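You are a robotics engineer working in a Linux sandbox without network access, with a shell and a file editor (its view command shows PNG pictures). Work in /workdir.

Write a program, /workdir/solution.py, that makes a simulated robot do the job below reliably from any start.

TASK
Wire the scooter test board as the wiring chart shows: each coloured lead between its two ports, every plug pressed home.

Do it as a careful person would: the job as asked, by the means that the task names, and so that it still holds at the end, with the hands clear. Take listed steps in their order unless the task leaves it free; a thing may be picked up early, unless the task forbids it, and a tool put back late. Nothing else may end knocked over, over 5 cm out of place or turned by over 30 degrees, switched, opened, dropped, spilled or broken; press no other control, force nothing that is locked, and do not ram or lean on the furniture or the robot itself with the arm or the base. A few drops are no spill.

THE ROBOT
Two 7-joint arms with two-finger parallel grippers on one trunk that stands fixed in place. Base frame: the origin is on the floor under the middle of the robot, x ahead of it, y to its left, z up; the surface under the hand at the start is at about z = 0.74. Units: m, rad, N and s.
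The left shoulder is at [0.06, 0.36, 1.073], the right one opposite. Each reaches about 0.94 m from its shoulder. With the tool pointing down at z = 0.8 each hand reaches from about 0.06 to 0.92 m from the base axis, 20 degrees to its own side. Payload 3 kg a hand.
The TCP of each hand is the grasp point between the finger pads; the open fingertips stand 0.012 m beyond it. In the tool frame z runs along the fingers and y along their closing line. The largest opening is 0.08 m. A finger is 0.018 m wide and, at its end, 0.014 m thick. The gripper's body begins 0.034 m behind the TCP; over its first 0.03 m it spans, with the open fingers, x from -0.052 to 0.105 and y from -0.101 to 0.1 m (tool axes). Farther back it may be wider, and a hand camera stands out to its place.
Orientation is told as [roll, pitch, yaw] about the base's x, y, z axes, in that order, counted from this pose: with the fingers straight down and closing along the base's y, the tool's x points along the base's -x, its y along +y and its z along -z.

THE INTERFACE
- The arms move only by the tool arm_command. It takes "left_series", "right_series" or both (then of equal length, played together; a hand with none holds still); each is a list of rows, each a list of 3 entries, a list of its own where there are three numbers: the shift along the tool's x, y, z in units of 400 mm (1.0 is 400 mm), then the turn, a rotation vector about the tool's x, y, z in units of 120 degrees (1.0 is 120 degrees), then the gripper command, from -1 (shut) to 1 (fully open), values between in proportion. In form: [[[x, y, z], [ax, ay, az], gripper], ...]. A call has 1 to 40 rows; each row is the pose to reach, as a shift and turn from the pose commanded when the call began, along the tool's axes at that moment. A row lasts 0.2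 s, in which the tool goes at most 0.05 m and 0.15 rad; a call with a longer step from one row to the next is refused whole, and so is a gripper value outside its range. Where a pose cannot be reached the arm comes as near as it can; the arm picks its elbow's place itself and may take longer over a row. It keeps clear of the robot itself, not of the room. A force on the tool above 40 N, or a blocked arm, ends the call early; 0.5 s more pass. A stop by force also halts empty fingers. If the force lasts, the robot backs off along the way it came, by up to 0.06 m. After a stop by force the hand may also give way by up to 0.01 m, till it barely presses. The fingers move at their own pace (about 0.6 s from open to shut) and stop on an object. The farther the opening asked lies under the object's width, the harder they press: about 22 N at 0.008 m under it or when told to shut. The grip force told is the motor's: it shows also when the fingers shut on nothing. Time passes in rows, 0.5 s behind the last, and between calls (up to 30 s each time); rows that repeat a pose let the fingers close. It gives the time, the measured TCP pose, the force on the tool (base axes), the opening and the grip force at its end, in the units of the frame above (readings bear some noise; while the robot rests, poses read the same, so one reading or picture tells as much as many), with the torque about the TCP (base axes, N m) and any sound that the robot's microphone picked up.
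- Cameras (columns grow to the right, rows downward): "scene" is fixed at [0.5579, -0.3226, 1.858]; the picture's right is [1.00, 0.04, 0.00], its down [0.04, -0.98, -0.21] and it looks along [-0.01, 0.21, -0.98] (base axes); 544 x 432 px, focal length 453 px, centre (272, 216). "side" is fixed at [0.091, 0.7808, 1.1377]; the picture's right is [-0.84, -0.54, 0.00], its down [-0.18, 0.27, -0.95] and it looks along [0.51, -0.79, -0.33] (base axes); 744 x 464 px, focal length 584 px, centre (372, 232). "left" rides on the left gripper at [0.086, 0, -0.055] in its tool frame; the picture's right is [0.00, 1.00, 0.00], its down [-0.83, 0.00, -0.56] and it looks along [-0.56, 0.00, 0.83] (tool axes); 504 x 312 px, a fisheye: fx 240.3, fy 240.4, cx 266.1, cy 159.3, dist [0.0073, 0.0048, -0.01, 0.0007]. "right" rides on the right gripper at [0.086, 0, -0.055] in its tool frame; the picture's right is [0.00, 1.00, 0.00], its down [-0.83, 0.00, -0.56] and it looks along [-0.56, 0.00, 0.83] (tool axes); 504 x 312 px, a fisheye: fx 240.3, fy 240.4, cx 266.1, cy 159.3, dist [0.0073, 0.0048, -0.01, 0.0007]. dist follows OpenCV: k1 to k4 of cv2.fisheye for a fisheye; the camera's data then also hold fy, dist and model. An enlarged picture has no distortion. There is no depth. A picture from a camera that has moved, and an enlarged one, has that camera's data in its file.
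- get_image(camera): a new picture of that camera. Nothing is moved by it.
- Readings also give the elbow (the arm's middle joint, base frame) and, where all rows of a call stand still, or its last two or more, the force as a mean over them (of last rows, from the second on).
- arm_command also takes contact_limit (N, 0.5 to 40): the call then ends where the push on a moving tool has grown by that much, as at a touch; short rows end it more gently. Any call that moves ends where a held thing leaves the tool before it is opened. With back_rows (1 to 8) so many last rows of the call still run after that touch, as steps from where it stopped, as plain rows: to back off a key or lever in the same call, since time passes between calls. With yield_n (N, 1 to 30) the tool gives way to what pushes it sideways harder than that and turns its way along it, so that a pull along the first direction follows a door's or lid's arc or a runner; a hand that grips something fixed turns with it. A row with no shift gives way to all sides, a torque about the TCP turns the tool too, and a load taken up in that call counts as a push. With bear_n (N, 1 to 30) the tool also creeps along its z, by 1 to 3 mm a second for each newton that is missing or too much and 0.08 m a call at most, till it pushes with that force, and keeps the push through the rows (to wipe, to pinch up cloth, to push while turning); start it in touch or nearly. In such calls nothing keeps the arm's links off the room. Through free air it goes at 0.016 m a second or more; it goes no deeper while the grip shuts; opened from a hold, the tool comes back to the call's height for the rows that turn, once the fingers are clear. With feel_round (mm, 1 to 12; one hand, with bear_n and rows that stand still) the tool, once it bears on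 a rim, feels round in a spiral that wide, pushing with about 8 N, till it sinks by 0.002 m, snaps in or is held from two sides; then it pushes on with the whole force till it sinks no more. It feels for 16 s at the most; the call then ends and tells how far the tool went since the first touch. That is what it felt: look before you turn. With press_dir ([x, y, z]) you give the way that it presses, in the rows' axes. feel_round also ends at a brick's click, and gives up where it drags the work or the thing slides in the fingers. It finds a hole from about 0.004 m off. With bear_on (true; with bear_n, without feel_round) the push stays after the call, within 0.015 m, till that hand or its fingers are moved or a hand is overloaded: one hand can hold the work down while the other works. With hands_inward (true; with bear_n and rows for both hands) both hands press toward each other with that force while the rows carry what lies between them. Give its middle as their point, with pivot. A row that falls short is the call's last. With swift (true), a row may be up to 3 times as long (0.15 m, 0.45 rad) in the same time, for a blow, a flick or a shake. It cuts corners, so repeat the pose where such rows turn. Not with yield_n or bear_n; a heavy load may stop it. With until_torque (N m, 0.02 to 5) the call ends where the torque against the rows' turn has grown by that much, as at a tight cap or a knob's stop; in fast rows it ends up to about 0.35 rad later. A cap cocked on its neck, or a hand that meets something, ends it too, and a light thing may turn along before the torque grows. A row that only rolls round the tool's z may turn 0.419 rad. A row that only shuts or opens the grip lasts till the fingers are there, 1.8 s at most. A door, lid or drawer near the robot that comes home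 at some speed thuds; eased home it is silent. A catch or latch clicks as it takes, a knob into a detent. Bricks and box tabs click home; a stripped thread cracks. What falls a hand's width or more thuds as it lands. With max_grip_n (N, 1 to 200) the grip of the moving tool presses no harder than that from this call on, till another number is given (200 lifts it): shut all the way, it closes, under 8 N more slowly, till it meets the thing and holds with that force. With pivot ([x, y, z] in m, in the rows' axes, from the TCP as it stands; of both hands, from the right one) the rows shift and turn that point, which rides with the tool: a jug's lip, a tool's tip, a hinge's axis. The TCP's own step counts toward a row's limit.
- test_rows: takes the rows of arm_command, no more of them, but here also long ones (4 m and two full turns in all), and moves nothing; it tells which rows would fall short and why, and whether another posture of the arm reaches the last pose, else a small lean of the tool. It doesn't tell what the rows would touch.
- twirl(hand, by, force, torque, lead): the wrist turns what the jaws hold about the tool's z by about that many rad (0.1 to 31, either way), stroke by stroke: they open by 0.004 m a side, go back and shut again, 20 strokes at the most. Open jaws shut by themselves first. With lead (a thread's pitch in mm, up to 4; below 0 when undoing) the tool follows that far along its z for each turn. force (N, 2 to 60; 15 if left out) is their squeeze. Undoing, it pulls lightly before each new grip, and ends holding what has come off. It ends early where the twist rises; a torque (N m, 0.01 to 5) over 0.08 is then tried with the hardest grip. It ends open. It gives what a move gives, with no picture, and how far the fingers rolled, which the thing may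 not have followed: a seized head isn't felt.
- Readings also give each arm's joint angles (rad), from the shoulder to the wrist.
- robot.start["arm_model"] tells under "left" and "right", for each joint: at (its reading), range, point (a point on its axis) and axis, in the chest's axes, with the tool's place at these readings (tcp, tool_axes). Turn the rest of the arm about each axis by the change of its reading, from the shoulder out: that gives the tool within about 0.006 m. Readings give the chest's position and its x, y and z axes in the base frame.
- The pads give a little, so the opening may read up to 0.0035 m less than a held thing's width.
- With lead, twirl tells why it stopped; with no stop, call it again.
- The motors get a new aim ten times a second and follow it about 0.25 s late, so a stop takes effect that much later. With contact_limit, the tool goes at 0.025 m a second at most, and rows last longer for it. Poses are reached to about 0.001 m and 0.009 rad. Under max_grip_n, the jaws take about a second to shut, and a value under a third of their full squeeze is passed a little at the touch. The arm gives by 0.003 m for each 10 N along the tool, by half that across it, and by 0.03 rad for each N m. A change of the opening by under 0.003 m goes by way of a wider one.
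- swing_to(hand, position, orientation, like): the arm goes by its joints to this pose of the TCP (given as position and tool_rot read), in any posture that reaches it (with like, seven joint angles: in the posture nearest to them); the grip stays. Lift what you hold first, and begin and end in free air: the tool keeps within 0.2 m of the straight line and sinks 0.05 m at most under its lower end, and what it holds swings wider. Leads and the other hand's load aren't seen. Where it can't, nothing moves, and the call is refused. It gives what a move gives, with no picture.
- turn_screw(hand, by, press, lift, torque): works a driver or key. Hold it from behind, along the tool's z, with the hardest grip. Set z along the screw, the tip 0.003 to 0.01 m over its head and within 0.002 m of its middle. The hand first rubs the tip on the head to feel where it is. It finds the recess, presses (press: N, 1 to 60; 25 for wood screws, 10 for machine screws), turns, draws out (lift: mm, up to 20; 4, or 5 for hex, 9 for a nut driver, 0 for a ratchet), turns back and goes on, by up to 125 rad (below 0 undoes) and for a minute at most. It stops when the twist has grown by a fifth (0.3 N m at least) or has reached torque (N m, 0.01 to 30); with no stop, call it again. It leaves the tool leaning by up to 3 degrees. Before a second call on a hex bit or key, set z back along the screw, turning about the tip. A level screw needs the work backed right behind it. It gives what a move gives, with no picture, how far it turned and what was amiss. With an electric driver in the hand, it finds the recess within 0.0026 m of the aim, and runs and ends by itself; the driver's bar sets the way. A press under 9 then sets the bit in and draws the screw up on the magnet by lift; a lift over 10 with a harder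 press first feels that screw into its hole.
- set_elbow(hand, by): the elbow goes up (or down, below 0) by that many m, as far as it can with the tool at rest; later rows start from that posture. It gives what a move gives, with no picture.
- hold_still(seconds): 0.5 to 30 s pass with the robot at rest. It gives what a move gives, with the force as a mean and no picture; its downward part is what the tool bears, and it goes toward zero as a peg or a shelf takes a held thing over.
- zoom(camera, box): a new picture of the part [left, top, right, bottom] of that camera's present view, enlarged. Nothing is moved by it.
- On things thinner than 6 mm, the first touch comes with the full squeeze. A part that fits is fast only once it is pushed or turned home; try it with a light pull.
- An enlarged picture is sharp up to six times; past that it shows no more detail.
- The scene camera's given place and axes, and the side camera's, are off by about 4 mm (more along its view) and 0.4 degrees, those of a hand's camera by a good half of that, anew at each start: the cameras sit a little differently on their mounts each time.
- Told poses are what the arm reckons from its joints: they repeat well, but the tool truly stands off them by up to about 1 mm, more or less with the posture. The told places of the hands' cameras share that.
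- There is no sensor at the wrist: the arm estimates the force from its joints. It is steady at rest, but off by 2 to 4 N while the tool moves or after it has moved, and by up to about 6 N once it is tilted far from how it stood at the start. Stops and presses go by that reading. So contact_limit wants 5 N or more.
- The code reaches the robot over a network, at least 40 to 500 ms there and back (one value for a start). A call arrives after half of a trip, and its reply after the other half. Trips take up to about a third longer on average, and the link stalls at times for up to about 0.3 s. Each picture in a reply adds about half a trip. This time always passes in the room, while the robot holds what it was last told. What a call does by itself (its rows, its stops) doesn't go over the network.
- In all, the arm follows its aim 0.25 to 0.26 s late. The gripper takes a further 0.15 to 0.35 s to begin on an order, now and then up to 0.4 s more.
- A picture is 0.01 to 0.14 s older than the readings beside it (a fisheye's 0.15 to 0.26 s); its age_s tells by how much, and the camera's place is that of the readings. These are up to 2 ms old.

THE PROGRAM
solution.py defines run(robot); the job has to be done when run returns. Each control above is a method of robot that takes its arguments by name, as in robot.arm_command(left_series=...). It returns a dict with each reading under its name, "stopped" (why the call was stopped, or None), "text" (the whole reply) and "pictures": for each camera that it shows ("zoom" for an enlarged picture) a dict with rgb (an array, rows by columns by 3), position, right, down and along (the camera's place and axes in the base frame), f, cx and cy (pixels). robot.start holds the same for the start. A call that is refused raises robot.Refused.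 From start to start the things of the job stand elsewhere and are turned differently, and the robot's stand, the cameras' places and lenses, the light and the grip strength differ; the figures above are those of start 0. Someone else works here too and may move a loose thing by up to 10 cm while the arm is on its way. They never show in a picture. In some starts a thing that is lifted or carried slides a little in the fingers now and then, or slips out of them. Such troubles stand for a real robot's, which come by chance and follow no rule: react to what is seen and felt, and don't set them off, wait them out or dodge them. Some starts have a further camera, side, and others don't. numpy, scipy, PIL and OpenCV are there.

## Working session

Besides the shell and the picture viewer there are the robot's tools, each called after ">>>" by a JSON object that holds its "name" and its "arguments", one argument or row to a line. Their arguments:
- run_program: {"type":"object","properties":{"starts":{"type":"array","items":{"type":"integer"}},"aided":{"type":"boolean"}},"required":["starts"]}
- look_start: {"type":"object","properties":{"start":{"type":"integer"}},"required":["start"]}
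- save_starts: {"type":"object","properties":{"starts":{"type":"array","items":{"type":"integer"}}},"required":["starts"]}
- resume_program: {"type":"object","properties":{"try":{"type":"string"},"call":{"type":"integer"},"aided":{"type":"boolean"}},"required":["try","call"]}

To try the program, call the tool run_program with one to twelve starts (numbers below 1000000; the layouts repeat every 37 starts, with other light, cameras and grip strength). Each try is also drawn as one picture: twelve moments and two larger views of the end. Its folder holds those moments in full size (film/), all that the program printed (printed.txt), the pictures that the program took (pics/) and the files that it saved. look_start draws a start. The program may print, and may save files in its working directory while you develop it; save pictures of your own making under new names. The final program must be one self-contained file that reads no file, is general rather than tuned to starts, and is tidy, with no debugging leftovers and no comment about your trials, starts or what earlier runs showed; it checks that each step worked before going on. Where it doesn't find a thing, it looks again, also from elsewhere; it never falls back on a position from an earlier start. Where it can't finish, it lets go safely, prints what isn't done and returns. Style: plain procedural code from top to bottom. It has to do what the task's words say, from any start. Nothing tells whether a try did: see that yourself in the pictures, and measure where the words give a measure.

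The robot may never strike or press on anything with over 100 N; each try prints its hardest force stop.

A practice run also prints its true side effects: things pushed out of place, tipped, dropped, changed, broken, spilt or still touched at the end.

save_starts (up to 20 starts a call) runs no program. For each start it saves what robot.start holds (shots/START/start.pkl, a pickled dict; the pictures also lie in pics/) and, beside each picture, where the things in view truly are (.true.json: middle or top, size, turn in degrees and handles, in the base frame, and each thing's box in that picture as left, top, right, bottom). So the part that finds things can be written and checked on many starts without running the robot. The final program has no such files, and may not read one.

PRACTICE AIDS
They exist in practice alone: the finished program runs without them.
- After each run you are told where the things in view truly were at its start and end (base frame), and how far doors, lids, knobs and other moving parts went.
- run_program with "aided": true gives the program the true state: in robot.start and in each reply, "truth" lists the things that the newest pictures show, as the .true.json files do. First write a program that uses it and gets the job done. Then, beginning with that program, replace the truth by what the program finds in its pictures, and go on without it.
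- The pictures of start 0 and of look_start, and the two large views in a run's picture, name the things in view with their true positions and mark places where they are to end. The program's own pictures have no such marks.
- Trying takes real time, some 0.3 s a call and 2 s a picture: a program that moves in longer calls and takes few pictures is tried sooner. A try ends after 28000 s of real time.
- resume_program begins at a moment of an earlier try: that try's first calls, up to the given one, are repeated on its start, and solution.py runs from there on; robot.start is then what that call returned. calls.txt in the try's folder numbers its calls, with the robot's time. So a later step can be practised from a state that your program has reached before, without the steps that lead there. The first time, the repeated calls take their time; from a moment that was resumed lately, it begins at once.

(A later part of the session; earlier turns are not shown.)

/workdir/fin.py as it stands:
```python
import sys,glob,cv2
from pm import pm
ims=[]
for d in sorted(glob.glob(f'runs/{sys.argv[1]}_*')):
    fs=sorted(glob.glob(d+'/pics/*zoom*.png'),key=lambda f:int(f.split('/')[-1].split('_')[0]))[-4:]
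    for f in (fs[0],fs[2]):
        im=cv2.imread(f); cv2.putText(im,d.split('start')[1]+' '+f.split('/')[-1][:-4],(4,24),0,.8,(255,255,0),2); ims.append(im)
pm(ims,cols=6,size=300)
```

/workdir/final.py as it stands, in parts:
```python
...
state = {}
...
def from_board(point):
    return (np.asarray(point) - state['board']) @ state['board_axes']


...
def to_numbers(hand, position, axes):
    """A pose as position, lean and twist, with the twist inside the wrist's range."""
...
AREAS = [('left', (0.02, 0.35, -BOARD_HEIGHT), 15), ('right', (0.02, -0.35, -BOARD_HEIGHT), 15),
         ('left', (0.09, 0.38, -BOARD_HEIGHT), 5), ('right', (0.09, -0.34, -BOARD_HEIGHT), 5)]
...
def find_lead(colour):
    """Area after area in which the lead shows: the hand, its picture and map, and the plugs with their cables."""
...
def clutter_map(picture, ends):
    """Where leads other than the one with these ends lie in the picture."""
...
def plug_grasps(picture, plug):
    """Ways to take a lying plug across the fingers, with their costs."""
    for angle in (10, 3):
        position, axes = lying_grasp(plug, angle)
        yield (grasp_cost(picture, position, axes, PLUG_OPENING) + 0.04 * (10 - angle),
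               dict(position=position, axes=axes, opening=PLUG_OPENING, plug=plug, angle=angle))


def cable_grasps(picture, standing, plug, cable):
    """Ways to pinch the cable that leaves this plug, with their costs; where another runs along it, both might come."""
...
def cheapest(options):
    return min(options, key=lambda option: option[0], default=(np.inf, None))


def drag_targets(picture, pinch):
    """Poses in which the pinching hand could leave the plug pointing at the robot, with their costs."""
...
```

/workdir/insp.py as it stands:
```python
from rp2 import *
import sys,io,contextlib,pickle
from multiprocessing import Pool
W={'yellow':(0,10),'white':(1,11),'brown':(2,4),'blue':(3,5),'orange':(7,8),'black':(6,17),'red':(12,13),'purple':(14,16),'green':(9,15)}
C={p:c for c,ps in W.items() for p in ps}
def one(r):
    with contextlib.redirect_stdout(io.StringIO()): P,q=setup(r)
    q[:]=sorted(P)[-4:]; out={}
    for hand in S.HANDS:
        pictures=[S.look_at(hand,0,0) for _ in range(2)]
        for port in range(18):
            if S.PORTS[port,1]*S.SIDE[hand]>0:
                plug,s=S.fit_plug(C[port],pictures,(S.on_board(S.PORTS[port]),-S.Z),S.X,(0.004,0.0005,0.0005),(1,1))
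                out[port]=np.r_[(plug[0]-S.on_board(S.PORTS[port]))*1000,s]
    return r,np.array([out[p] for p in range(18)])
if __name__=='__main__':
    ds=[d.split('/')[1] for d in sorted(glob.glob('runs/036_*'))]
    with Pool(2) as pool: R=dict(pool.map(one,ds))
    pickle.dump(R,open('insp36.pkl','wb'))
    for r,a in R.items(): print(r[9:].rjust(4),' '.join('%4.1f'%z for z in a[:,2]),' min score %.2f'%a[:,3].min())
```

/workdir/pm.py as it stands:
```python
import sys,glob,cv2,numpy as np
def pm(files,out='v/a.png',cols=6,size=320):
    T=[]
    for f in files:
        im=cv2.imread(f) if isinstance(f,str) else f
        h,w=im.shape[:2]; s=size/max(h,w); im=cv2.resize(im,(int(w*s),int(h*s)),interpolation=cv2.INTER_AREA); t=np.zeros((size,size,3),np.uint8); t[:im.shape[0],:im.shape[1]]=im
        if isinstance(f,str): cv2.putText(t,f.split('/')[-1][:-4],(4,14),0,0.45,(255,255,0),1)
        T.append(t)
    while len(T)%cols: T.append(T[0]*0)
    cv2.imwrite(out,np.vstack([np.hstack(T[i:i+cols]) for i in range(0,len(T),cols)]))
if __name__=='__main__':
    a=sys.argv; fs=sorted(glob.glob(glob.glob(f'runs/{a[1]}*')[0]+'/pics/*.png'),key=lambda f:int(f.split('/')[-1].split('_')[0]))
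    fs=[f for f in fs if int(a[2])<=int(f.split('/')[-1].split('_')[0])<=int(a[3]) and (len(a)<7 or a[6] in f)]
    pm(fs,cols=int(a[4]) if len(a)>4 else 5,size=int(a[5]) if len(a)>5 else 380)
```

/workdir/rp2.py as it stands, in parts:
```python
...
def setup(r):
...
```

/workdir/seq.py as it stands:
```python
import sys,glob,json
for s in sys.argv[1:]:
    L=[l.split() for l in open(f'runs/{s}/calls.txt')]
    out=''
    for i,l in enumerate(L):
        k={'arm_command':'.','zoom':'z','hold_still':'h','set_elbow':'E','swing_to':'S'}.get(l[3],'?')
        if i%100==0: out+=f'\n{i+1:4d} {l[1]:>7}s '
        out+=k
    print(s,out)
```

>>> {"name": "run_program", "arguments": {
  "starts": [7423,11132,11133,11134,11135,11112,11136,11123,11109,11121,11114,11115]
}}

```text
start 7423: the program ran to its end; ended at 1229 s after 700 calls; force stops 0; side effects: none; picture: runs/037_start7423/film.png
truly, at the start (base frame, m): orange patch lead middle [0.573, 0.332, 0.743]; orange plug middle [0.426, 0.322, 0.746], turned -86.0 degrees; orange plug middle [0.72, 0.343, 0.746], turned -86.0 degrees; yellow patch lead middle [0.558, 0.39, 0.743]; yellow plug middle [0.41, 0.394, 0.746], turned -92.0 degrees; yellow plug middle [0.705, 0.386, 0.746], turned -92.0 degrees; purple patch lead middle [0.608, 0.437, 0.743]; purple plug middle [0.461, 0.439, 0.746], turned -91.0 degrees; purple plug middle [0.755, 0.434, 0.746], turned -91.0 degrees; brown patch lead middle [0.564, 0.478, 0.743]; brown plug middle [0.417, 0.479, 0.746], turned -90.0 degrees; brown plug middle [0.712, 0.478, 0.746], turned -90.0 degrees; black patch lead middle [0.548, 0.517, 0.743]; black plug middle [0.401, 0.51, 0.746], turned -87.0 degrees; black plug middle [0.695,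 0.524, 0.746], turned -87.0 degrees; green patch lead middle [0.584, -0.17, 0.743]
truly, at the end (base frame, m): orange patch lead middle [0.593, -0.041, 0.807]; orange plug middle [0.552, -0.063, 0.777], turned -84.0 degrees; orange plug middle [0.551, -0.013, 0.777], turned -99.0 degrees; yellow patch lead middle [0.565, 0.251, 0.809]; yellow plug middle [0.498, 0.252, 0.777], turned -79.0 degrees; yellow plug middle [0.552, 0.26, 0.777], turned -96.0 degrees; purple patch lead middle [0.538, 0.019, 0.823]; purple plug middle [0.498, -0.021, 0.777], turned -92.0 degrees; purple plug middle [0.499, 0.069, 0.777], turned -97.0 degrees; brown patch lead middle [0.593, 0.137, 0.813]; brown plug middle [0.551, 0.099, 0.777], turned -93.0 degrees; brown plug middle [0.552, 0.186, 0.777], turned -96.0 degrees; black patch lead middle [0.561, -0.032, 0.824]; black plug middle [0.497, -0.059, 0.777], turned -86.0 degrees; black plug middle [0.551, 0.024, 0.777], turned -102.0 degrees; green patch lead middle [0.557, -0.031, 0.821]
All leads are wired.

start 11132: the program ran to its end; ended at 1484 s after 662 calls; force stops 0; side effects: none; picture: runs/037_start11132/film.png
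truly, at the start (base frame, m): orange patch lead middle [0.64, 0.285, 0.743]; orange plug middle [0.493, 0.294, 0.746], turned -94.0 degrees; orange plug middle [0.787, 0.276, 0.746], turned -94.0 degrees; yellow patch lead middle [0.615, 0.326, 0.743]; yellow plug middle [0.468, 0.326, 0.746], turned -90.0 degrees; yellow plug middle [0.762, 0.326, 0.746], turned -90.0 degrees; purple patch lead middle [0.611, 0.382, 0.743]; purple plug middle [0.464, 0.381, 0.746], turned -90.0 degrees; purple plug middle [0.758, 0.382, 0.746], turned -90.0 degrees; brown patch lead middle [0.613, 0.421, 0.743]; brown plug middle [0.466, 0.428, 0.746], turned -93.0 degrees; brown plug middle [0.76, 0.413, 0.746], turned -93.0 degrees; black patch lead middle [0.633, 0.489, 0.743]; black plug middle [0.488, 0.514, 0.746], turned -100.0 degrees; black plug middle [0.778, 0.464, 0.746], turned -100.0 degrees; green patch lead middle [0.639, -0.209, 0.743]
truly, at the end (base frame, m): orange patch lead middle [0.642, -0.096, 0.81]; orange plug middle [0.602, -0.114, 0.777], turned -86.0 degrees; orange plug middle [0.602, -0.063, 0.777], turned -101.0 degrees; yellow patch lead middle [0.615, 0.197, 0.805]; yellow plug middle [0.549, 0.202, 0.777], turned -81.0 degrees; yellow plug middle [0.602, 0.21, 0.777], turned -97.0 degrees; purple patch lead middle [0.586, -0.03, 0.822]; purple plug middle [0.547, -0.071, 0.777], turned -83.0 degrees; purple plug middle [0.547, 0.018, 0.777], turned -101.0 degrees; brown patch lead middle [0.641, 0.086, 0.808]; brown plug middle [0.602, 0.048, 0.777], turned -86.0 degrees; brown plug middle [0.602, 0.136, 0.777], turned -101.0 degrees; black patch lead middle [0.612, -0.079, 0.824]; black plug middle [0.547, -0.109, 0.777], turned -86.0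 degrees; black plug middle [0.602, -0.026, 0.777], turned -102.0 degrees; green patch lead middle [0.607, -0.082, 0.821]
All leads are wired.

start 11133: the program ran to its end; ended at 1203 s after 670 calls; force stops 0; side effects: none; picture: runs/037_start11133/film.png
truly, at the start (base frame, m): orange patch lead middle [0.598, 0.335, 0.743]; orange plug middle [0.451, 0.339, 0.746], turned -92.0 degrees; orange plug middle [0.745, 0.331, 0.746], turned -92.0 degrees; yellow patch lead middle [0.566, 0.387, 0.743]; yellow plug middle [0.419, 0.386, 0.746], turned -89.0 degrees; yellow plug middle [0.713, 0.389, 0.746], turned -89.0 degrees; purple patch lead middle [0.577, 0.417, 0.743]; purple plug middle [0.43, 0.416, 0.746], turned -90.0 degrees; purple plug middle [0.724, 0.418, 0.746], turned -90.0 degrees; brown patch lead middle [0.588, 0.48, 0.743]; brown plug middle [0.441, 0.476, 0.746], turned -89.0 degrees; brown plug middle [0.736, 0.484, 0.746], turned -89.0 degrees; black patch lead middle [0.568, 0.534, 0.743]; black plug middle [0.421, 0.55, 0.746], turned -96.0 degrees; black plug middle [0.714, 0.518, 0.746], turned -96.0 degrees; green patch lead middle [0.541, -0.167, 0.743]
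truly, at the end (base frame, m): orange patch lead middle [0.593, -0.044, 0.81]; orange plug middle [0.552, -0.064, 0.777], turned -86.0 degrees; orange plug middle [0.553, -0.013, 0.777], turned -102.0 degrees; yellow patch lead middle [0.565, 0.251, 0.809]; yellow plug middle [0.499, 0.252, 0.777], turned -78.0 degrees; yellow plug middle [0.552, 0.26, 0.777], turned -98.0 degrees; purple patch lead middle [0.538, 0.021, 0.822]; purple plug middle [0.498, -0.021, 0.777], turned -84.0 degrees; purple plug middle [0.498, 0.068, 0.777], turned -101.0 degrees; brown patch lead middle [0.593, 0.136, 0.813]; brown plug middle [0.551, 0.098, 0.777], turned -85.0 degrees; brown plug middle [0.552, 0.186, 0.777], turned -101.0 degrees; black patch lead middle [0.563, -0.031, 0.824]; black plug middle [0.498, -0.058, 0.777], turned -88.0 degrees; black plug middle [0.552, 0.024, 0.777], turned -103.0 degrees; green patch lead middle [0.559, -0.033, 0.823]
All leads are wired.

start 11134: the program ran to its end; ended at 1275 s after 635 calls; force stops 0; side effects: none; picture: runs/037_start11134/film.png
truly, at the start (base frame, m): orange patch lead middle [0.56, 0.22, 0.743]; orange plug middle [0.412, 0.221, 0.746], turned -91.0 degrees; orange plug middle [0.707, 0.218, 0.746], turned -91.0 degrees; yellow patch lead middle [0.586, 0.269, 0.743]; yellow plug middle [0.439, 0.27, 0.746], turned -90.0 degrees; yellow plug middle [0.733, 0.269, 0.746], turned -90.0 degrees; purple patch lead middle [0.569, 0.324, 0.743]; purple plug middle [0.422, 0.325, 0.746], turned -91.0 degrees; purple plug middle [0.716, 0.322, 0.746], turned -91.0 degrees; brown patch lead middle [0.582, 0.414, 0.744]; brown plug middle [0.439, 0.452, 0.746], turned -103.0 degrees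; brown plug middle [0.724, 0.375, 0.746], turned -105.0 degrees; black patch lead middle [0.535, 0.408, 0.743]; black plug middle [0.389, 0.396, 0.746], turned -87.0 degrees; black plug middle [0.681, 0.418, 0.746], turned -91.0 degrees; green patch lead middle [0.577, -0.277, 0.743]
truly, at the end (base frame, m): orange patch lead middle [0.593, -0.145, 0.812]; orange plug middle [0.552, -0.164, 0.777], turned -87.0 degrees; orange plug middle [0.552, -0.113, 0.777], turned -100.0 degrees; yellow patch lead middle [0.562, 0.15, 0.82]; yellow plug middle [0.498, 0.152, 0.777], turned -93.0 degrees; yellow plug middle [0.552, 0.16, 0.777], turned -98.0 degrees; purple patch lead middle [0.538, -0.082, 0.822]; purple plug middle [0.498, -0.121, 0.777], turned -89.0 degrees; purple plug middle [0.498, -0.032, 0.777], turned -101.0 degrees; brown patch lead middle [0.592, 0.036, 0.813]; brown plug middle [0.551, -0.002, 0.777], turned -99.0 degrees; brown plug middle [0.552, 0.086, 0.777], turned -97.0 degrees; black patch lead middle [0.563, -0.131, 0.825]; black plug middle [0.498, -0.158, 0.777], turned -92.0 degrees; black plug middle [0.552, -0.076, 0.777], turned -94.0 degrees; green patch lead middle [0.559, -0.133, 0.822]
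All leads are wired.

start 11135: the program ran to its end; ended at 1292 s after 708 calls; force stops 0; side effects: none; picture: runs/037_start11135/film.png
truly, at the start (base frame, m): orange patch lead middle [0.557, 0.317, 0.743]; orange plug middle [0.41, 0.306, 0.746], turned -86.0 degrees; orange plug middle [0.703, 0.328, 0.746], turned -86.0 degrees; yellow patch lead middle [0.595, 0.387, 0.743]; yellow plug middle [0.447, 0.384, 0.746], turned -89.0 degrees; yellow plug middle [0.742, 0.39, 0.746], turned -89.0 degrees; purple patch lead middle [0.549, 0.43, 0.743]; purple plug middle [0.401, 0.427, 0.746], turned -89.0 degrees; purple plug middle [0.696, 0.433, 0.746], turned -89.0 degrees; brown patch lead middle [0.595, 0.476, 0.743]; brown plug middle [0.448, 0.48, 0.746], turned -91.0 degrees; brown plug middle [0.742, 0.473, 0.746], turned -91.0 degrees; black patch lead middle [0.603, 0.558, 0.743]; black plug middle [0.458, 0.539, 0.746], turned -82.0 degrees; black plug middle [0.749, 0.578, 0.746], turned -82.0 degrees; green patch lead middle [0.583, -0.16, 0.743]
truly, at the end (base frame, m): orange patch lead middle [0.594, -0.047, 0.811]; orange plug middle [0.552, -0.063, 0.777], turned -94.0 degrees; orange plug middle [0.552, -0.013, 0.777], turned -87.0 degrees; yellow patch lead middle [0.564, 0.251, 0.806]; yellow plug middle [0.498, 0.252, 0.777], turned -80.0 degrees; yellow plug middle [0.552, 0.26, 0.777], turned -93.0 degrees; purple patch lead middle [0.539, 0.017, 0.822]; purple plug middle [0.498, -0.021, 0.777], turned -90.0 degrees; purple plug middle [0.499, 0.068, 0.777], turned -99.0 degrees; brown patch lead middle [0.593, 0.138, 0.812]; brown plug middle [0.552, 0.098, 0.777], turned -91.0 degrees; brown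 plug middle [0.552, 0.187, 0.777], turned -98.0 degrees; black patch lead middle [0.564, -0.028, 0.824]; black plug middle [0.498, -0.058, 0.777], turned -93.0 degrees; black plug middle [0.552, 0.024, 0.777], turned -96.0 degrees; green patch lead middle [0.559, -0.031, 0.82]
All leads are wired.

start 11112: the program ran to its end; ended at 1299 s after 702 calls; force stops 0; side effects: none; picture: runs/037_start11112/film.png
truly, at the start (base frame, m): orange patch lead middle [0.612, 0.189, 0.743]; orange plug middle [0.464, 0.192, 0.746], turned -91.0 degrees; orange plug middle [0.759, 0.187, 0.746], turned -91.0 degrees; yellow patch lead middle [0.605, 0.235, 0.743]; yellow plug middle [0.458, 0.239, 0.746], turned -92.0 degrees; yellow plug middle [0.752, 0.23, 0.746], turned -92.0 degrees; purple patch lead middle [0.607, 0.283, 0.743]; purple plug middle [0.46, 0.283, 0.746], turned -90.0 degrees; purple plug middle [0.754, 0.282, 0.746], turned -90.0 degrees; brown patch lead middle [0.614, 0.316, 0.743]; brown plug middle [0.466, 0.316, 0.746], turned -90.0 degrees; brown plug middle [0.761, 0.316, 0.746], turned -90.0 degrees; black patch lead middle [0.626, 0.374, 0.743]; black plug middle [0.479, 0.377, 0.746], turned -91.0 degrees; black plug middle [0.773, 0.37, 0.746], turned -91.0 degrees; green patch lead middle [0.606, -0.326, 0.743]
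truly, at the end (base frame, m): orange patch lead middle [0.643, -0.193, 0.806]; orange plug middle [0.601, -0.213, 0.777], turned -93.0 degrees; orange plug middle [0.602, -0.164, 0.777], turned -89.0 degrees; yellow patch lead middle [0.61, 0.094, 0.824]; yellow plug middle [0.548, 0.102, 0.777], turned -82.0 degrees; yellow plug middle [0.601, 0.11, 0.777], turned -102.0 degrees; purple patch lead middle [0.585, -0.129, 0.822]; purple plug middle [0.547, -0.171, 0.777], turned -79.0 degrees; purple plug middle [0.547, -0.082, 0.777], turned -107.0 degrees; brown patch lead middle [0.638, -0.016, 0.799]; brown plug middle [0.602, -0.052, 0.777], turned -93.0 degrees; brown plug middle [0.602, 0.037, 0.777], turned -97.0 degrees; black patch lead middle [0.603, -0.162, 0.808]; black plug middle [0.547, -0.208, 0.777], turned -87.0 degrees; black plug middle [0.601, -0.126, 0.777], turned -100.0 degrees; green patch lead middle [0.608, -0.18, 0.818]
All leads are wired.

start 11136: the program ran to its end; ended at 1590 s after 713 calls; force stops 0; side effects: none; picture: runs/037_start11136/film.png
truly, at the start (base frame, m): orange patch lead middle [0.713, 0.125, 0.743]; orange plug middle [0.567, 0.11, 0.746], turned -84.0 degrees; orange plug middle [0.86, 0.14, 0.746], turned -84.0 degrees; yellow patch lead middle [0.698, 0.177, 0.743]; yellow plug middle [0.551, 0.174, 0.746], turned -89.0 degrees; yellow plug middle [0.845, 0.179, 0.746], turned -89.0 degrees; purple patch lead middle [0.752, 0.239, 0.743]; purple plug middle [0.604, 0.238, 0.746], turned -90.0 degrees; purple plug middle [0.899, 0.239, 0.746], turned -90.0 degrees; brown patch lead middle [0.733, 0.272, 0.743]; brown plug middle [0.586, 0.269, 0.746], turned -89.0 degrees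; brown plug middle [0.88, 0.275, 0.746], turned -89.0 degrees; black patch lead middle [0.74, 0.352, 0.743]; black plug middle [0.596, 0.319, 0.746], turned -77.0 degrees; black plug middle [0.884, 0.384, 0.746], turned -77.0 degrees; green patch lead middle [0.719, -0.373, 0.743]
truly, at the end (base frame, m): orange patch lead middle [0.743, -0.244, 0.812]; orange plug middle [0.701, -0.264, 0.777], turned -81.0 degrees; orange plug middle [0.703, -0.213, 0.777], turned -97.0 degrees; yellow patch lead middle [0.716, 0.05, 0.809]; yellow plug middle [0.649, 0.052, 0.777], turned -81.0 degrees; yellow plug middle [0.701, 0.06, 0.777], turned -102.0 degrees; purple patch lead middle [0.686, -0.18, 0.823]; purple plug middle [0.647, -0.221, 0.777], turned -80.0 degrees; purple plug middle [0.648, -0.132, 0.777], turned -103.0 degrees; brown patch lead middle [0.739, -0.061, 0.806]; brown plug middle [0.701, -0.102, 0.777], turned -88.0 degrees; brown plug middle [0.702, -0.013, 0.777], turned -101.0 degrees; black patch lead middle [0.71, -0.231, 0.826]; black plug middle [0.647, -0.259, 0.777], turned -82.0 degrees; black plug middle [0.702, -0.176, 0.777], turned -102.0 degrees; green patch lead middle [0.708, -0.233, 0.823]
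All leads are wired.

start 11123: the program ran to its end; ended at 1286 s after 679 calls; force stops 0; side effects: none; picture: runs/037_start11123/film.png
truly, at the start (base frame, m): orange patch lead middle [0.573, 0.332, 0.743]; orange plug middle [0.426, 0.322, 0.746], turned -86.0 degrees; orange plug middle [0.72, 0.343, 0.746], turned -86.0 degrees; yellow patch lead middle [0.558, 0.39, 0.743]; yellow plug middle [0.41, 0.394, 0.746], turned -92.0 degrees; yellow plug middle [0.705, 0.386, 0.746], turned -92.0 degrees; purple patch lead middle [0.608, 0.437, 0.743]; purple plug middle [0.461, 0.439, 0.746], turned -91.0 degrees; purple plug middle [0.755, 0.434, 0.746], turned -91.0 degrees; brown patch lead middle [0.564, 0.478, 0.743]; brown plug middle [0.417, 0.479, 0.746], turned -90.0 degrees; brown plug middle [0.712, 0.478, 0.746], turned -90.0 degrees; black patch lead middle [0.548, 0.517, 0.743]; black plug middle [0.401, 0.51, 0.746], turned -87.0 degrees; black plug middle [0.695, 0.524, 0.746], turned -87.0 degrees; green patch lead middle [0.584, -0.17, 0.743]
truly, at the end (base frame, m): orange patch lead middle [0.593, -0.044, 0.813]; orange plug middle [0.552, -0.063, 0.777], turned -85.0 degrees; orange plug middle [0.552, -0.013, 0.777], turned -102.0 degrees; yellow patch lead middle [0.565, 0.249, 0.809]; yellow plug middle [0.499, 0.252, 0.777], turned -79.0 degrees; yellow plug middle [0.552, 0.26, 0.777], turned -96.0 degrees; purple patch lead middle [0.538, 0.02, 0.822]; purple plug middle [0.498, -0.021, 0.777], turned -86.0 degrees; purple plug middle [0.498, 0.068, 0.777], turned -103.0 degrees; brown patch lead middle [0.592, 0.137, 0.811]; brown plug middle [0.552, 0.098, 0.777], turned -89.0 degrees; brown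 plug middle [0.552, 0.186, 0.777], turned -101.0 degrees; black patch lead middle [0.563, -0.028, 0.825]; black plug middle [0.498, -0.058, 0.777], turned -86.0 degrees; black plug middle [0.552, 0.024, 0.777], turned -101.0 degrees; green patch lead middle [0.559, -0.032, 0.822]
All leads are wired.

start 11109: the program ran to its end; ended at 1607 s after 771 calls; force stops 0; side effects: none; picture: runs/037_start11109/film.png
truly, at the start (base frame, m): orange patch lead middle [0.742, 0.127, 0.743]; orange plug middle [0.594, 0.121, 0.746], turned -88.0 degrees; orange plug middle [0.889, 0.132, 0.746], turned -88.0 degrees; yellow patch lead middle [0.737, 0.176, 0.743]; yellow plug middle [0.59, 0.178, 0.746], turned -91.0 degrees; yellow plug middle [0.884, 0.173, 0.746], turned -91.0 degrees; purple patch lead middle [0.699, 0.207, 0.743]; purple plug middle [0.551, 0.209, 0.746], turned -91.0 degrees; purple plug middle [0.846, 0.205, 0.746], turned -91.0 degrees; brown patch lead middle [0.718, 0.242, 0.743]; brown plug middle [0.57, 0.247, 0.746], turned -92.0 degrees; brown plug middle [0.865, 0.237, 0.746], turned -92.0 degrees; black patch lead middle [0.687, 0.285, 0.743]; black plug middle [0.54, 0.286, 0.746], turned -90.0 degrees; black plug middle [0.834, 0.284, 0.746], turned -90.0 degrees; green patch lead middle [0.722, -0.359, 0.743]
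truly, at the end (base frame, m): orange patch lead middle [0.739, -0.232, 0.794]; orange plug middle [0.702, -0.264, 0.777], turned -80.0 degrees; orange plug middle [0.702, -0.213, 0.777], turned -101.0 degrees; yellow patch lead middle [0.712, 0.049, 0.803]; yellow plug middle [0.647, 0.052, 0.777], turned -76.0 degrees; yellow plug middle [0.701, 0.06, 0.777], turned -99.0 degrees; purple patch lead middle [0.688, -0.182, 0.823]; purple plug middle [0.647, -0.221, 0.777], turned -80.0 degrees; purple plug middle [0.649, -0.132, 0.777], turned -101.0 degrees; brown patch lead middle [0.741, -0.063, 0.811]; brown plug middle [0.701, -0.102, 0.777], turned -77.0 degrees; brown plug middle [0.701, -0.014, 0.777], turned -102.0 degrees; black patch lead middle [0.708, -0.24, 0.808]; black plug middle [0.649, -0.259, 0.777], turned -93.0 degrees; black plug middle [0.702, -0.176, 0.777], turned -97.0 degrees; green patch lead middle [0.709, -0.232, 0.817]
next_step: the fingers met something on the way down
All leads are wired.

start 11121: the program ran to its end; ended at 1328 s after 718 calls; force stops 1, the hardest at 40 N; side effects: none; picture: runs/037_start11121/film.png
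truly, at the start (base frame, m): orange patch lead middle [0.648, 0.335, 0.743]; orange plug middle [0.501, 0.343, 0.746], turned -93.0 degrees; orange plug middle [0.795, 0.327, 0.746], turned -93.0 degrees; yellow patch lead middle [0.69, 0.377, 0.743]; yellow plug middle [0.543, 0.373, 0.746], turned -88.0 degrees; yellow plug middle [0.837, 0.381, 0.746], turned -88.0 degrees; purple patch lead middle [0.652, 0.42, 0.743]; purple plug middle [0.505, 0.424, 0.746], turned -92.0 degrees; purple plug middle [0.799, 0.416, 0.746], turned -92.0 degrees; brown patch lead middle [0.7, 0.469, 0.743]; brown plug middle [0.554, 0.482, 0.746], turned -95.0 degrees; brown plug middle [0.847, 0.457, 0.746], turned -95.0 degrees; black patch lead middle [0.638, 0.526, 0.743]; black plug middle [0.492, 0.506, 0.746], turned -82.0 degrees; black plug middle [0.784, 0.546, 0.746], turned -82.0 degrees; green patch lead middle [0.658, -0.182, 0.743]
truly, at the end (base frame, m): orange patch lead middle [0.693, -0.046, 0.813]; orange plug middle [0.652, -0.064, 0.777], turned -93.0 degrees; orange plug middle [0.652, -0.013, 0.777], turned -96.0 degrees; yellow patch lead middle [0.666, 0.249, 0.811]; yellow plug middle [0.599, 0.252, 0.777], turned -85.0 degrees; yellow plug middle [0.652, 0.26, 0.777], turned -93.0 degrees; purple patch lead middle [0.638, 0.019, 0.822]; purple plug middle [0.598, -0.021, 0.777], turned -87.0 degrees; purple plug middle [0.598, 0.068, 0.777], turned -100.0 degrees; brown patch lead middle [0.691, 0.15, 0.805]; brown plug middle [0.653, 0.098, 0.777], turned -83.0 degrees; brown plug middle [0.652, 0.186, 0.777], turned -90.0 degrees; black patch lead middle [0.662, -0.029, 0.825]; black plug middle [0.598, -0.058, 0.777], turned -90.0 degrees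; black plug middle [0.652, 0.024, 0.777], turned -101.0 degrees; green patch lead middle [0.658, -0.032, 0.823]
next_step: a move was stopped: stopped in row 28 (right hand): the force on the tool passed its limit at 40 N (the readings are from after the stop); the commanded pose is now the measured one
All leads are wired.

start 11114: the program ran to its end; ended at 1311 s after 684 calls; force stops 0; side effects: none; picture: runs/037_start11114/film.png
truly, at the start (base frame, m): orange patch lead middle [0.706, 0.225, 0.743]; orange plug middle [0.56, 0.213, 0.746], turned -85.0 degrees; orange plug middle [0.853, 0.237, 0.746], turned -85.0 degrees; yellow patch lead middle [0.686, 0.265, 0.743]; yellow plug middle [0.539, 0.256, 0.746], turned -86.0 degrees; yellow plug middle [0.833, 0.276, 0.746], turned -84.0 degrees; purple patch lead middle [0.754, 0.292, 0.743]; purple plug middle [0.607, 0.304, 0.746], turned -94.0 degrees; purple plug middle [0.901, 0.279, 0.746], turned -95.0 degrees; brown patch lead middle [0.739, 0.416, 0.743]; brown plug middle [0.598, 0.377, 0.746], turned -78.0 degrees; brown plug middle [0.879, 0.463, 0.746], turned -72.0 degrees; black patch lead middle [0.737, 0.428, 0.744]; black plug middle [0.591, 0.447, 0.746], turned -97.0 degrees; black plug middle [0.881, 0.402, 0.746], turned -103.0 degrees; green patch lead middle [0.734, -0.279, 0.743]
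truly, at the end (base frame, m): orange patch lead middle [0.743, -0.143, 0.812]; orange plug middle [0.702, -0.163, 0.777], turned -87.0 degrees; orange plug middle [0.702, -0.113, 0.777], turned -100.0 degrees; yellow patch lead middle [0.715, 0.152, 0.807]; yellow plug middle [0.648, 0.152, 0.777], turned -77.0 degrees; yellow plug middle [0.701, 0.16, 0.777], turned -96.0 degrees; purple patch lead middle [0.688, -0.081, 0.822]; purple plug middle [0.647, -0.121, 0.777], turned -85.0 degrees; purple plug middle [0.649, -0.032, 0.777], turned -101.0 degrees; brown patch lead middle [0.742, 0.052, 0.807]; brown plug middle [0.703, -0.002, 0.777], turned -81.0 degrees; brown plug middle [0.702, 0.086, 0.777], turned -87.0 degrees; black patch lead middle [0.71, -0.131, 0.824]; black plug middle [0.647, -0.158, 0.777], turned 58.0 degrees; black plug middle [0.703, -0.076, 0.777], turned 134.0 degrees; green patch lead middle [0.709, -0.133, 0.822]
next_step: the right hand closed to 0.0000 m, which is not a cross hold
All leads are wired.

start 11115: the program ran to its end; ended at 1316 s after 679 calls; force stops 0; side effects: none; picture: runs/037_start11115/film.png
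truly, at the start (base frame, m): orange patch lead middle [0.592, 0.241, 0.743]; orange plug middle [0.445, 0.24, 0.746], turned -90.0 degrees; orange plug middle [0.739, 0.241, 0.746], turned -90.0 degrees; yellow patch lead middle [0.565, 0.276, 0.743]; yellow plug middle [0.418, 0.276, 0.746], turned -90.0 degrees; yellow plug middle [0.712, 0.276, 0.746], turned -90.0 degrees; purple patch lead middle [0.552, 0.323, 0.743]; purple plug middle [0.405, 0.313, 0.746], turned -86.0 degrees; purple plug middle [0.699, 0.332, 0.746], turned -86.0 degrees; brown patch lead middle [0.537, 0.413, 0.743]; brown plug middle [0.395, 0.453, 0.746], turned -105.0 degrees; brown plug middle [0.678, 0.373, 0.746], turned -106.0 degrees; black patch lead middle [0.612, 0.435, 0.744]; black plug middle [0.469, 0.397, 0.747], turned -70.0 degrees; black plug middle [0.757, 0.456, 0.746], turned -83.0 degrees; green patch lead middle [0.581, -0.267, 0.743]
truly, at the end (base frame, m): orange patch lead middle [0.591, -0.133, 0.796]; orange plug middle [0.552, -0.163, 0.777], turned -92.0 degrees; orange plug middle [0.551, -0.113, 0.777], turned -97.0 degrees; yellow patch lead middle [0.561, 0.149, 0.806]; yellow plug middle [0.497, 0.152, 0.777], turned -90.0 degrees; yellow plug middle [0.551, 0.16, 0.777], turned -96.0 degrees; purple patch lead middle [0.53, -0.063, 0.814]; purple plug middle [0.497, -0.121, 0.777], turned -89.0 degrees; purple plug middle [0.497, -0.032, 0.777], turned -98.0 degrees; brown patch lead middle [0.59, 0.039, 0.797]; brown plug middle [0.551, -0.001, 0.777], turned -94.0 degrees; brown plug middle [0.551, 0.086, 0.777], turned -94.0 degrees; black patch lead middle [0.564, -0.132, 0.816]; black plug middle [0.497, -0.159, 0.777], turned -84.0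 degrees; black plug middle [0.552, -0.076, 0.777], turned -101.0 degrees; green patch lead middle [0.558, -0.128, 0.81]
All leads are wired.
```

```bash
cd /workdir; python3 fin.py 037; python3 seq.py 037_start11121; cat zp.py; (sed -i "s/runs\/036_\*/runs\/037_*/; s/insp36/insp37/" insp.py; python3 insp.py > v/insp37.txt 2>&1 &) 
```

```text
037_start11121 
   1     2.1s ..z.z.z.z.z.....z.z.z.z.z.....z..z.z.zzzzz.z......z.zz......zhz.zz.....zzz......z.zz......zzz.......
 101   181.9s ..S.zzzzz.zzzz.z......zhz.zz........z.zz.....zhz.zz.....zzz......z.zz......zzz.......SS.zzz.z.......
 201   362.1s .zzz........S.zzz.z........zzz.z........zzz.z......z.zz......zhz.zz.....zzz........z.zz.....zzz.....
 301   545.6s ..SS.zzz.z......z.zz.....zhz.zz....zzz......z.zz......zzz........zzz.z......zhz.zz.........z.zz.....
 401   726.4s zhz.zz......zzz......z.zz.....zzz.........SS.zzz.z......z.zz.....zhz.zz....zzz......z.zz.....zzz....
 501   912.3s ....zzz.z......zhzhz.zz.......z.zz.....zhz.zz....zzz......z.zz.....zzz........SS.zzz.z......z.zz....
 601  1100.8s .zhz.zz......zzz......z.zz......zzz.........S.zzz.z......z.zz......zhz.zz.....zzz......z.zz......zzz
 701  1280.2s ........z.z..z.z..
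# zp.py cols size run:call0:call1 ...
import sys,glob,cv2
from pm import pm
ims=[]
for spec in sys.argv[3:]:
    r,a,b=spec.split(':')
    L=[l.split() for l in open(f'runs/{r}/calls.txt')]; Z=[l for l in L if l[3]=='zoom']
    fs=sorted(glob.glob(f'runs/{r}/pics/*zoom*.png'),key=lambda f:int(f.split('/')[-1].split('_')[0]))
    assert len(fs)==len(Z),(len(fs),len(Z))
    for l,f in zip(Z,fs):
        if int(a)<=int(l[0])<=int(b):
            im=cv2.imread(f); cv2.putText(im,f'{r[-3:]} c{l[0]} {l[1]}s',(4,28),0,.9,(255,255,0),2); ims.append(im)
pm(ims,cols=int(sys.argv[1]),size=int(sys.argv[2]))
```

View /workdir/v/a.png

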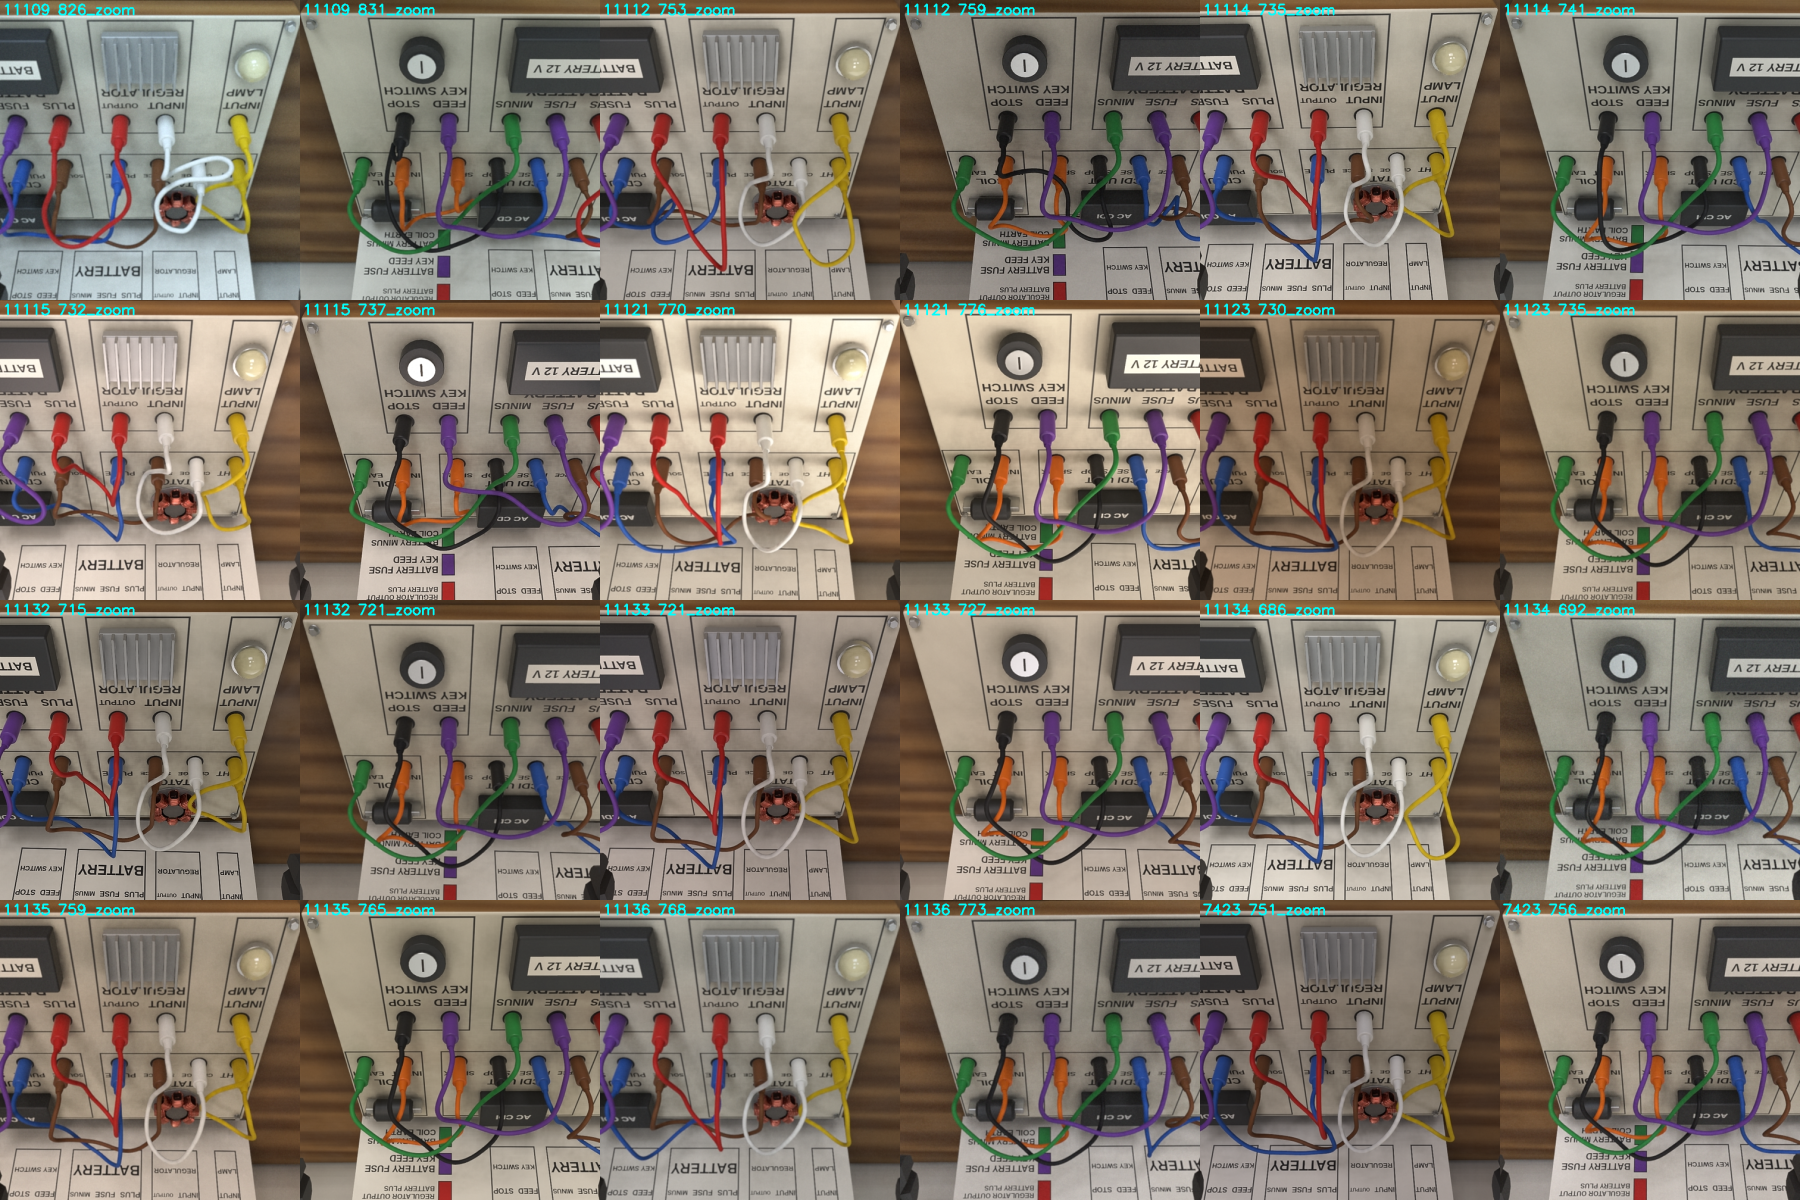

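```bash
cd /workdir; sed -n 188,222p runs/037_start11121/calls.txt | awk '{printf "%s:%s:%s ", $1,$2,substr($4,1,1)}'; echo; python3 zp.py 4 450 037_start11121:189:219
```

```text
188:339.2:a 189:339.8:z 190:340.7:z 191:342.1:z 192:346.0:a 193:346.5:z 194:347.8:a 195:349.0:a 196:352.1:a 197:353.5:a 198:356.7:a 199:358.1:a 200:359.8:a 201:362.1:a 202:362.6:z 203:363.6:z 204:364.9:z 205:372.5:a 206:373.5:a 207:375.1:a 208:376.6:a 209:377.6:a 210:379.2:a 211:380.8:a 212:386.4:a 213:387.9:s 214:390.4:a 215:391.0:z 216:391.9:z 217:393.3:z 218:397.0:a 219:397.5:z 220:398.8:a 221:400.1:a 222:403.1:a 
```

View /workdir/v/a.png

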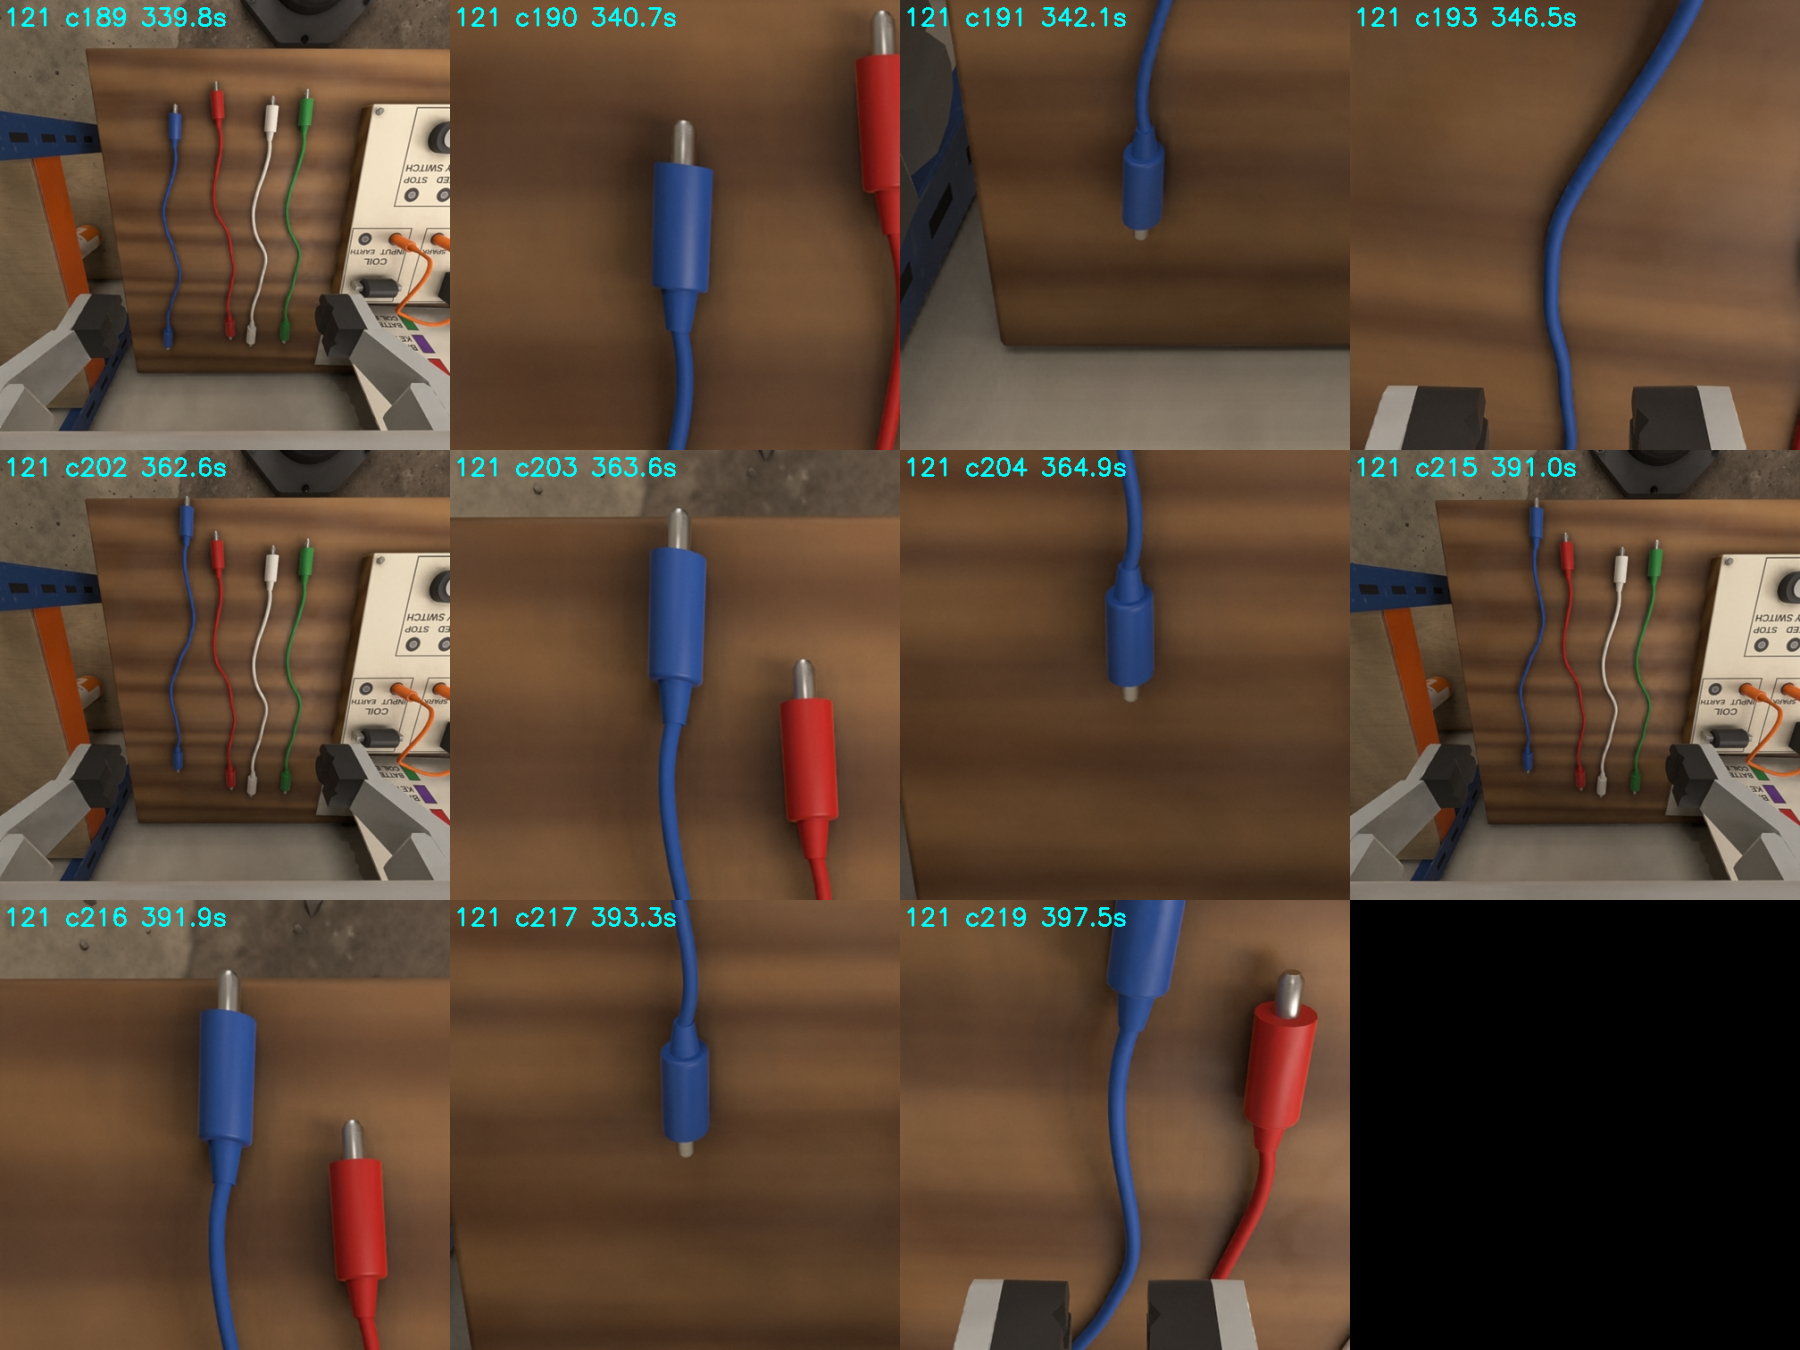

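```bash
cd /workdir; cat v/insp37.txt; cat > r21.py <<'E'
from rp2 import *
P,q=setup('037_start11121')
S.state['seated']={7:'orange',8:'orange',2:'brown',4:'brown'}
S.state['drags']=1
for ks in ([189,190,191],[202,203,204],[215,216,217]):
    q[:]=ks; S.state['surveys']={}
    S.AREAS[:2]=[a for a in S.AREAS[:2] if a[0]=='right']*2 if S.AREAS[0][0]=='left' else S.AREAS[:2]
    hand,picture,standing,ends=next(S.find_lead('blue'))
    picture=S.clutter_map(picture,ends)
    print(ks,[S.from_board(e[0][0]) for e in ends])
    for plug,_,_ in ends:
        for c,g in S.plug_grasps(picture,plug): print('  plug %.2f'%c,S.from_board(g['position']),g['angle'],S.to_numbers(hand,g['position'],g['axes'])[3:])
    opts=sorted((o for plug,_,cable in ends for o in S.cable_grasps(picture,standing,plug,cable)),key=lambda o:o[0])
    for c,g in opts[:2]: print('  pinch %.2f'%c,S.from_board(g['position']),g['hang'],S.to_numbers(hand,g['position'],g['axes'])[3:])
    c,g=opts[0]
    if g.get('end'):
        c,t=S.cheapest(S.drag_targets(picture,g)); print('  drag',c,t and S.from_board(t[0]))
E
python3 r21.py
```

```text
[0.6244 0.0794 0.7643] {'left': array([ 0.0017, -0.001 ,  0.0014, -0.0031, -0.0023, -0.0025,  0.0006]), 'right': array([ 0.0021,  0.0045,  0.0018, -0.0031,  0.0037,  0.0043, -0.0032])} {'left': array([1.0103, 1.0559, 1.121 ]), 'right': array([1.0103, 1.0625, 1.1292])}
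[189, 190, 191] [array([-0.1123, -0.4029, -0.0171]), array([ 0.2069, -0.4367, -0.0179])]
  plug inf [-0.1134 -0.4028 -0.0094] 10 [-0.0151 -0.1402 -0.1074]
  plug inf [-0.1124 -0.4029 -0.0103] 3 [-0.002  -0.0188 -0.1074]
  plug inf [ 0.2086 -0.4369 -0.0089] 10 [0.0242 0.2076 3.0256]
  plug inf [ 0.2076 -0.4368 -0.0098] 3 [0.01   0.0862 3.0256]
  pinch 1.33 [ 0.0092 -0.4265 -0.0115] (0.189, np.float64(90.0)) [0.     0.     0.0498]
  pinch 1.55 [-0.0596 -0.4079 -0.0115] (0.261, np.float64(90.0)) [ 0.      0.     -0.8839]
  drag 0.18027020272136068 [-0.0087 -0.4214 -0.0115]
[202, 203, 204] [array([-0.1638, -0.3871, -0.018 ]), array([ 0.1551, -0.4184, -0.0171])]
  plug 5.06 [-0.1654 -0.3869 -0.0089] 10 [-0.0157 -0.1999 -0.0785]
  plug 5.14 [-0.1645 -0.387  -0.0098] 3 [-0.0061 -0.0781 -0.0785]
  plug inf [ 0.1562 -0.4184 -0.0094] 10 [0.0063 0.137  3.0957]
  plug 0.90 [ 0.1552 -0.4184 -0.0104] 3 [0.0007 0.0149 3.0957]
  pinch 0.08 [-0.1114 -0.3932 -0.0115] (0.261, np.float64(90.0)) [ 0.      0.     -0.0261]
  pinch 0.09 [-0.1054 -0.3931 -0.0115] (0.255, np.float64(90.0)) [0.     0.     0.0525]
  drag 3.78937600819648 [-0.1093 -0.3251 -0.0115]
[215, 216, 217] [array([-0.1638, -0.387 , -0.018 ]), array([ 0.1551, -0.4184, -0.0171])]
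  plug 4.57 [-0.1655 -0.3869 -0.0089] 10 [-0.017  -0.2105 -0.0805]
  plug 4.64 [-0.1646 -0.3869 -0.0097] 3 [-0.0072 -0.0888 -0.0805]
  plug inf [ 0.1562 -0.4185 -0.0094] 10 [0.0062 0.1385 3.0967]
  plug 0.90 [ 0.1552 -0.4184 -0.0104] 3 [0.0007 0.0164 3.0967]
  pinch 0.09 [-0.1055 -0.3932 -0.0115] (0.255, np.float64(90.0)) [0.     0.     0.0504]
  pinch 0.09 [-0.1115 -0.3933 -0.0115] (0.261, np.float64(90.0)) [ 0.      0.     -0.0282]
  drag 3.8341748224249916 [-0.1033 -0.3325 -0.0115]
```

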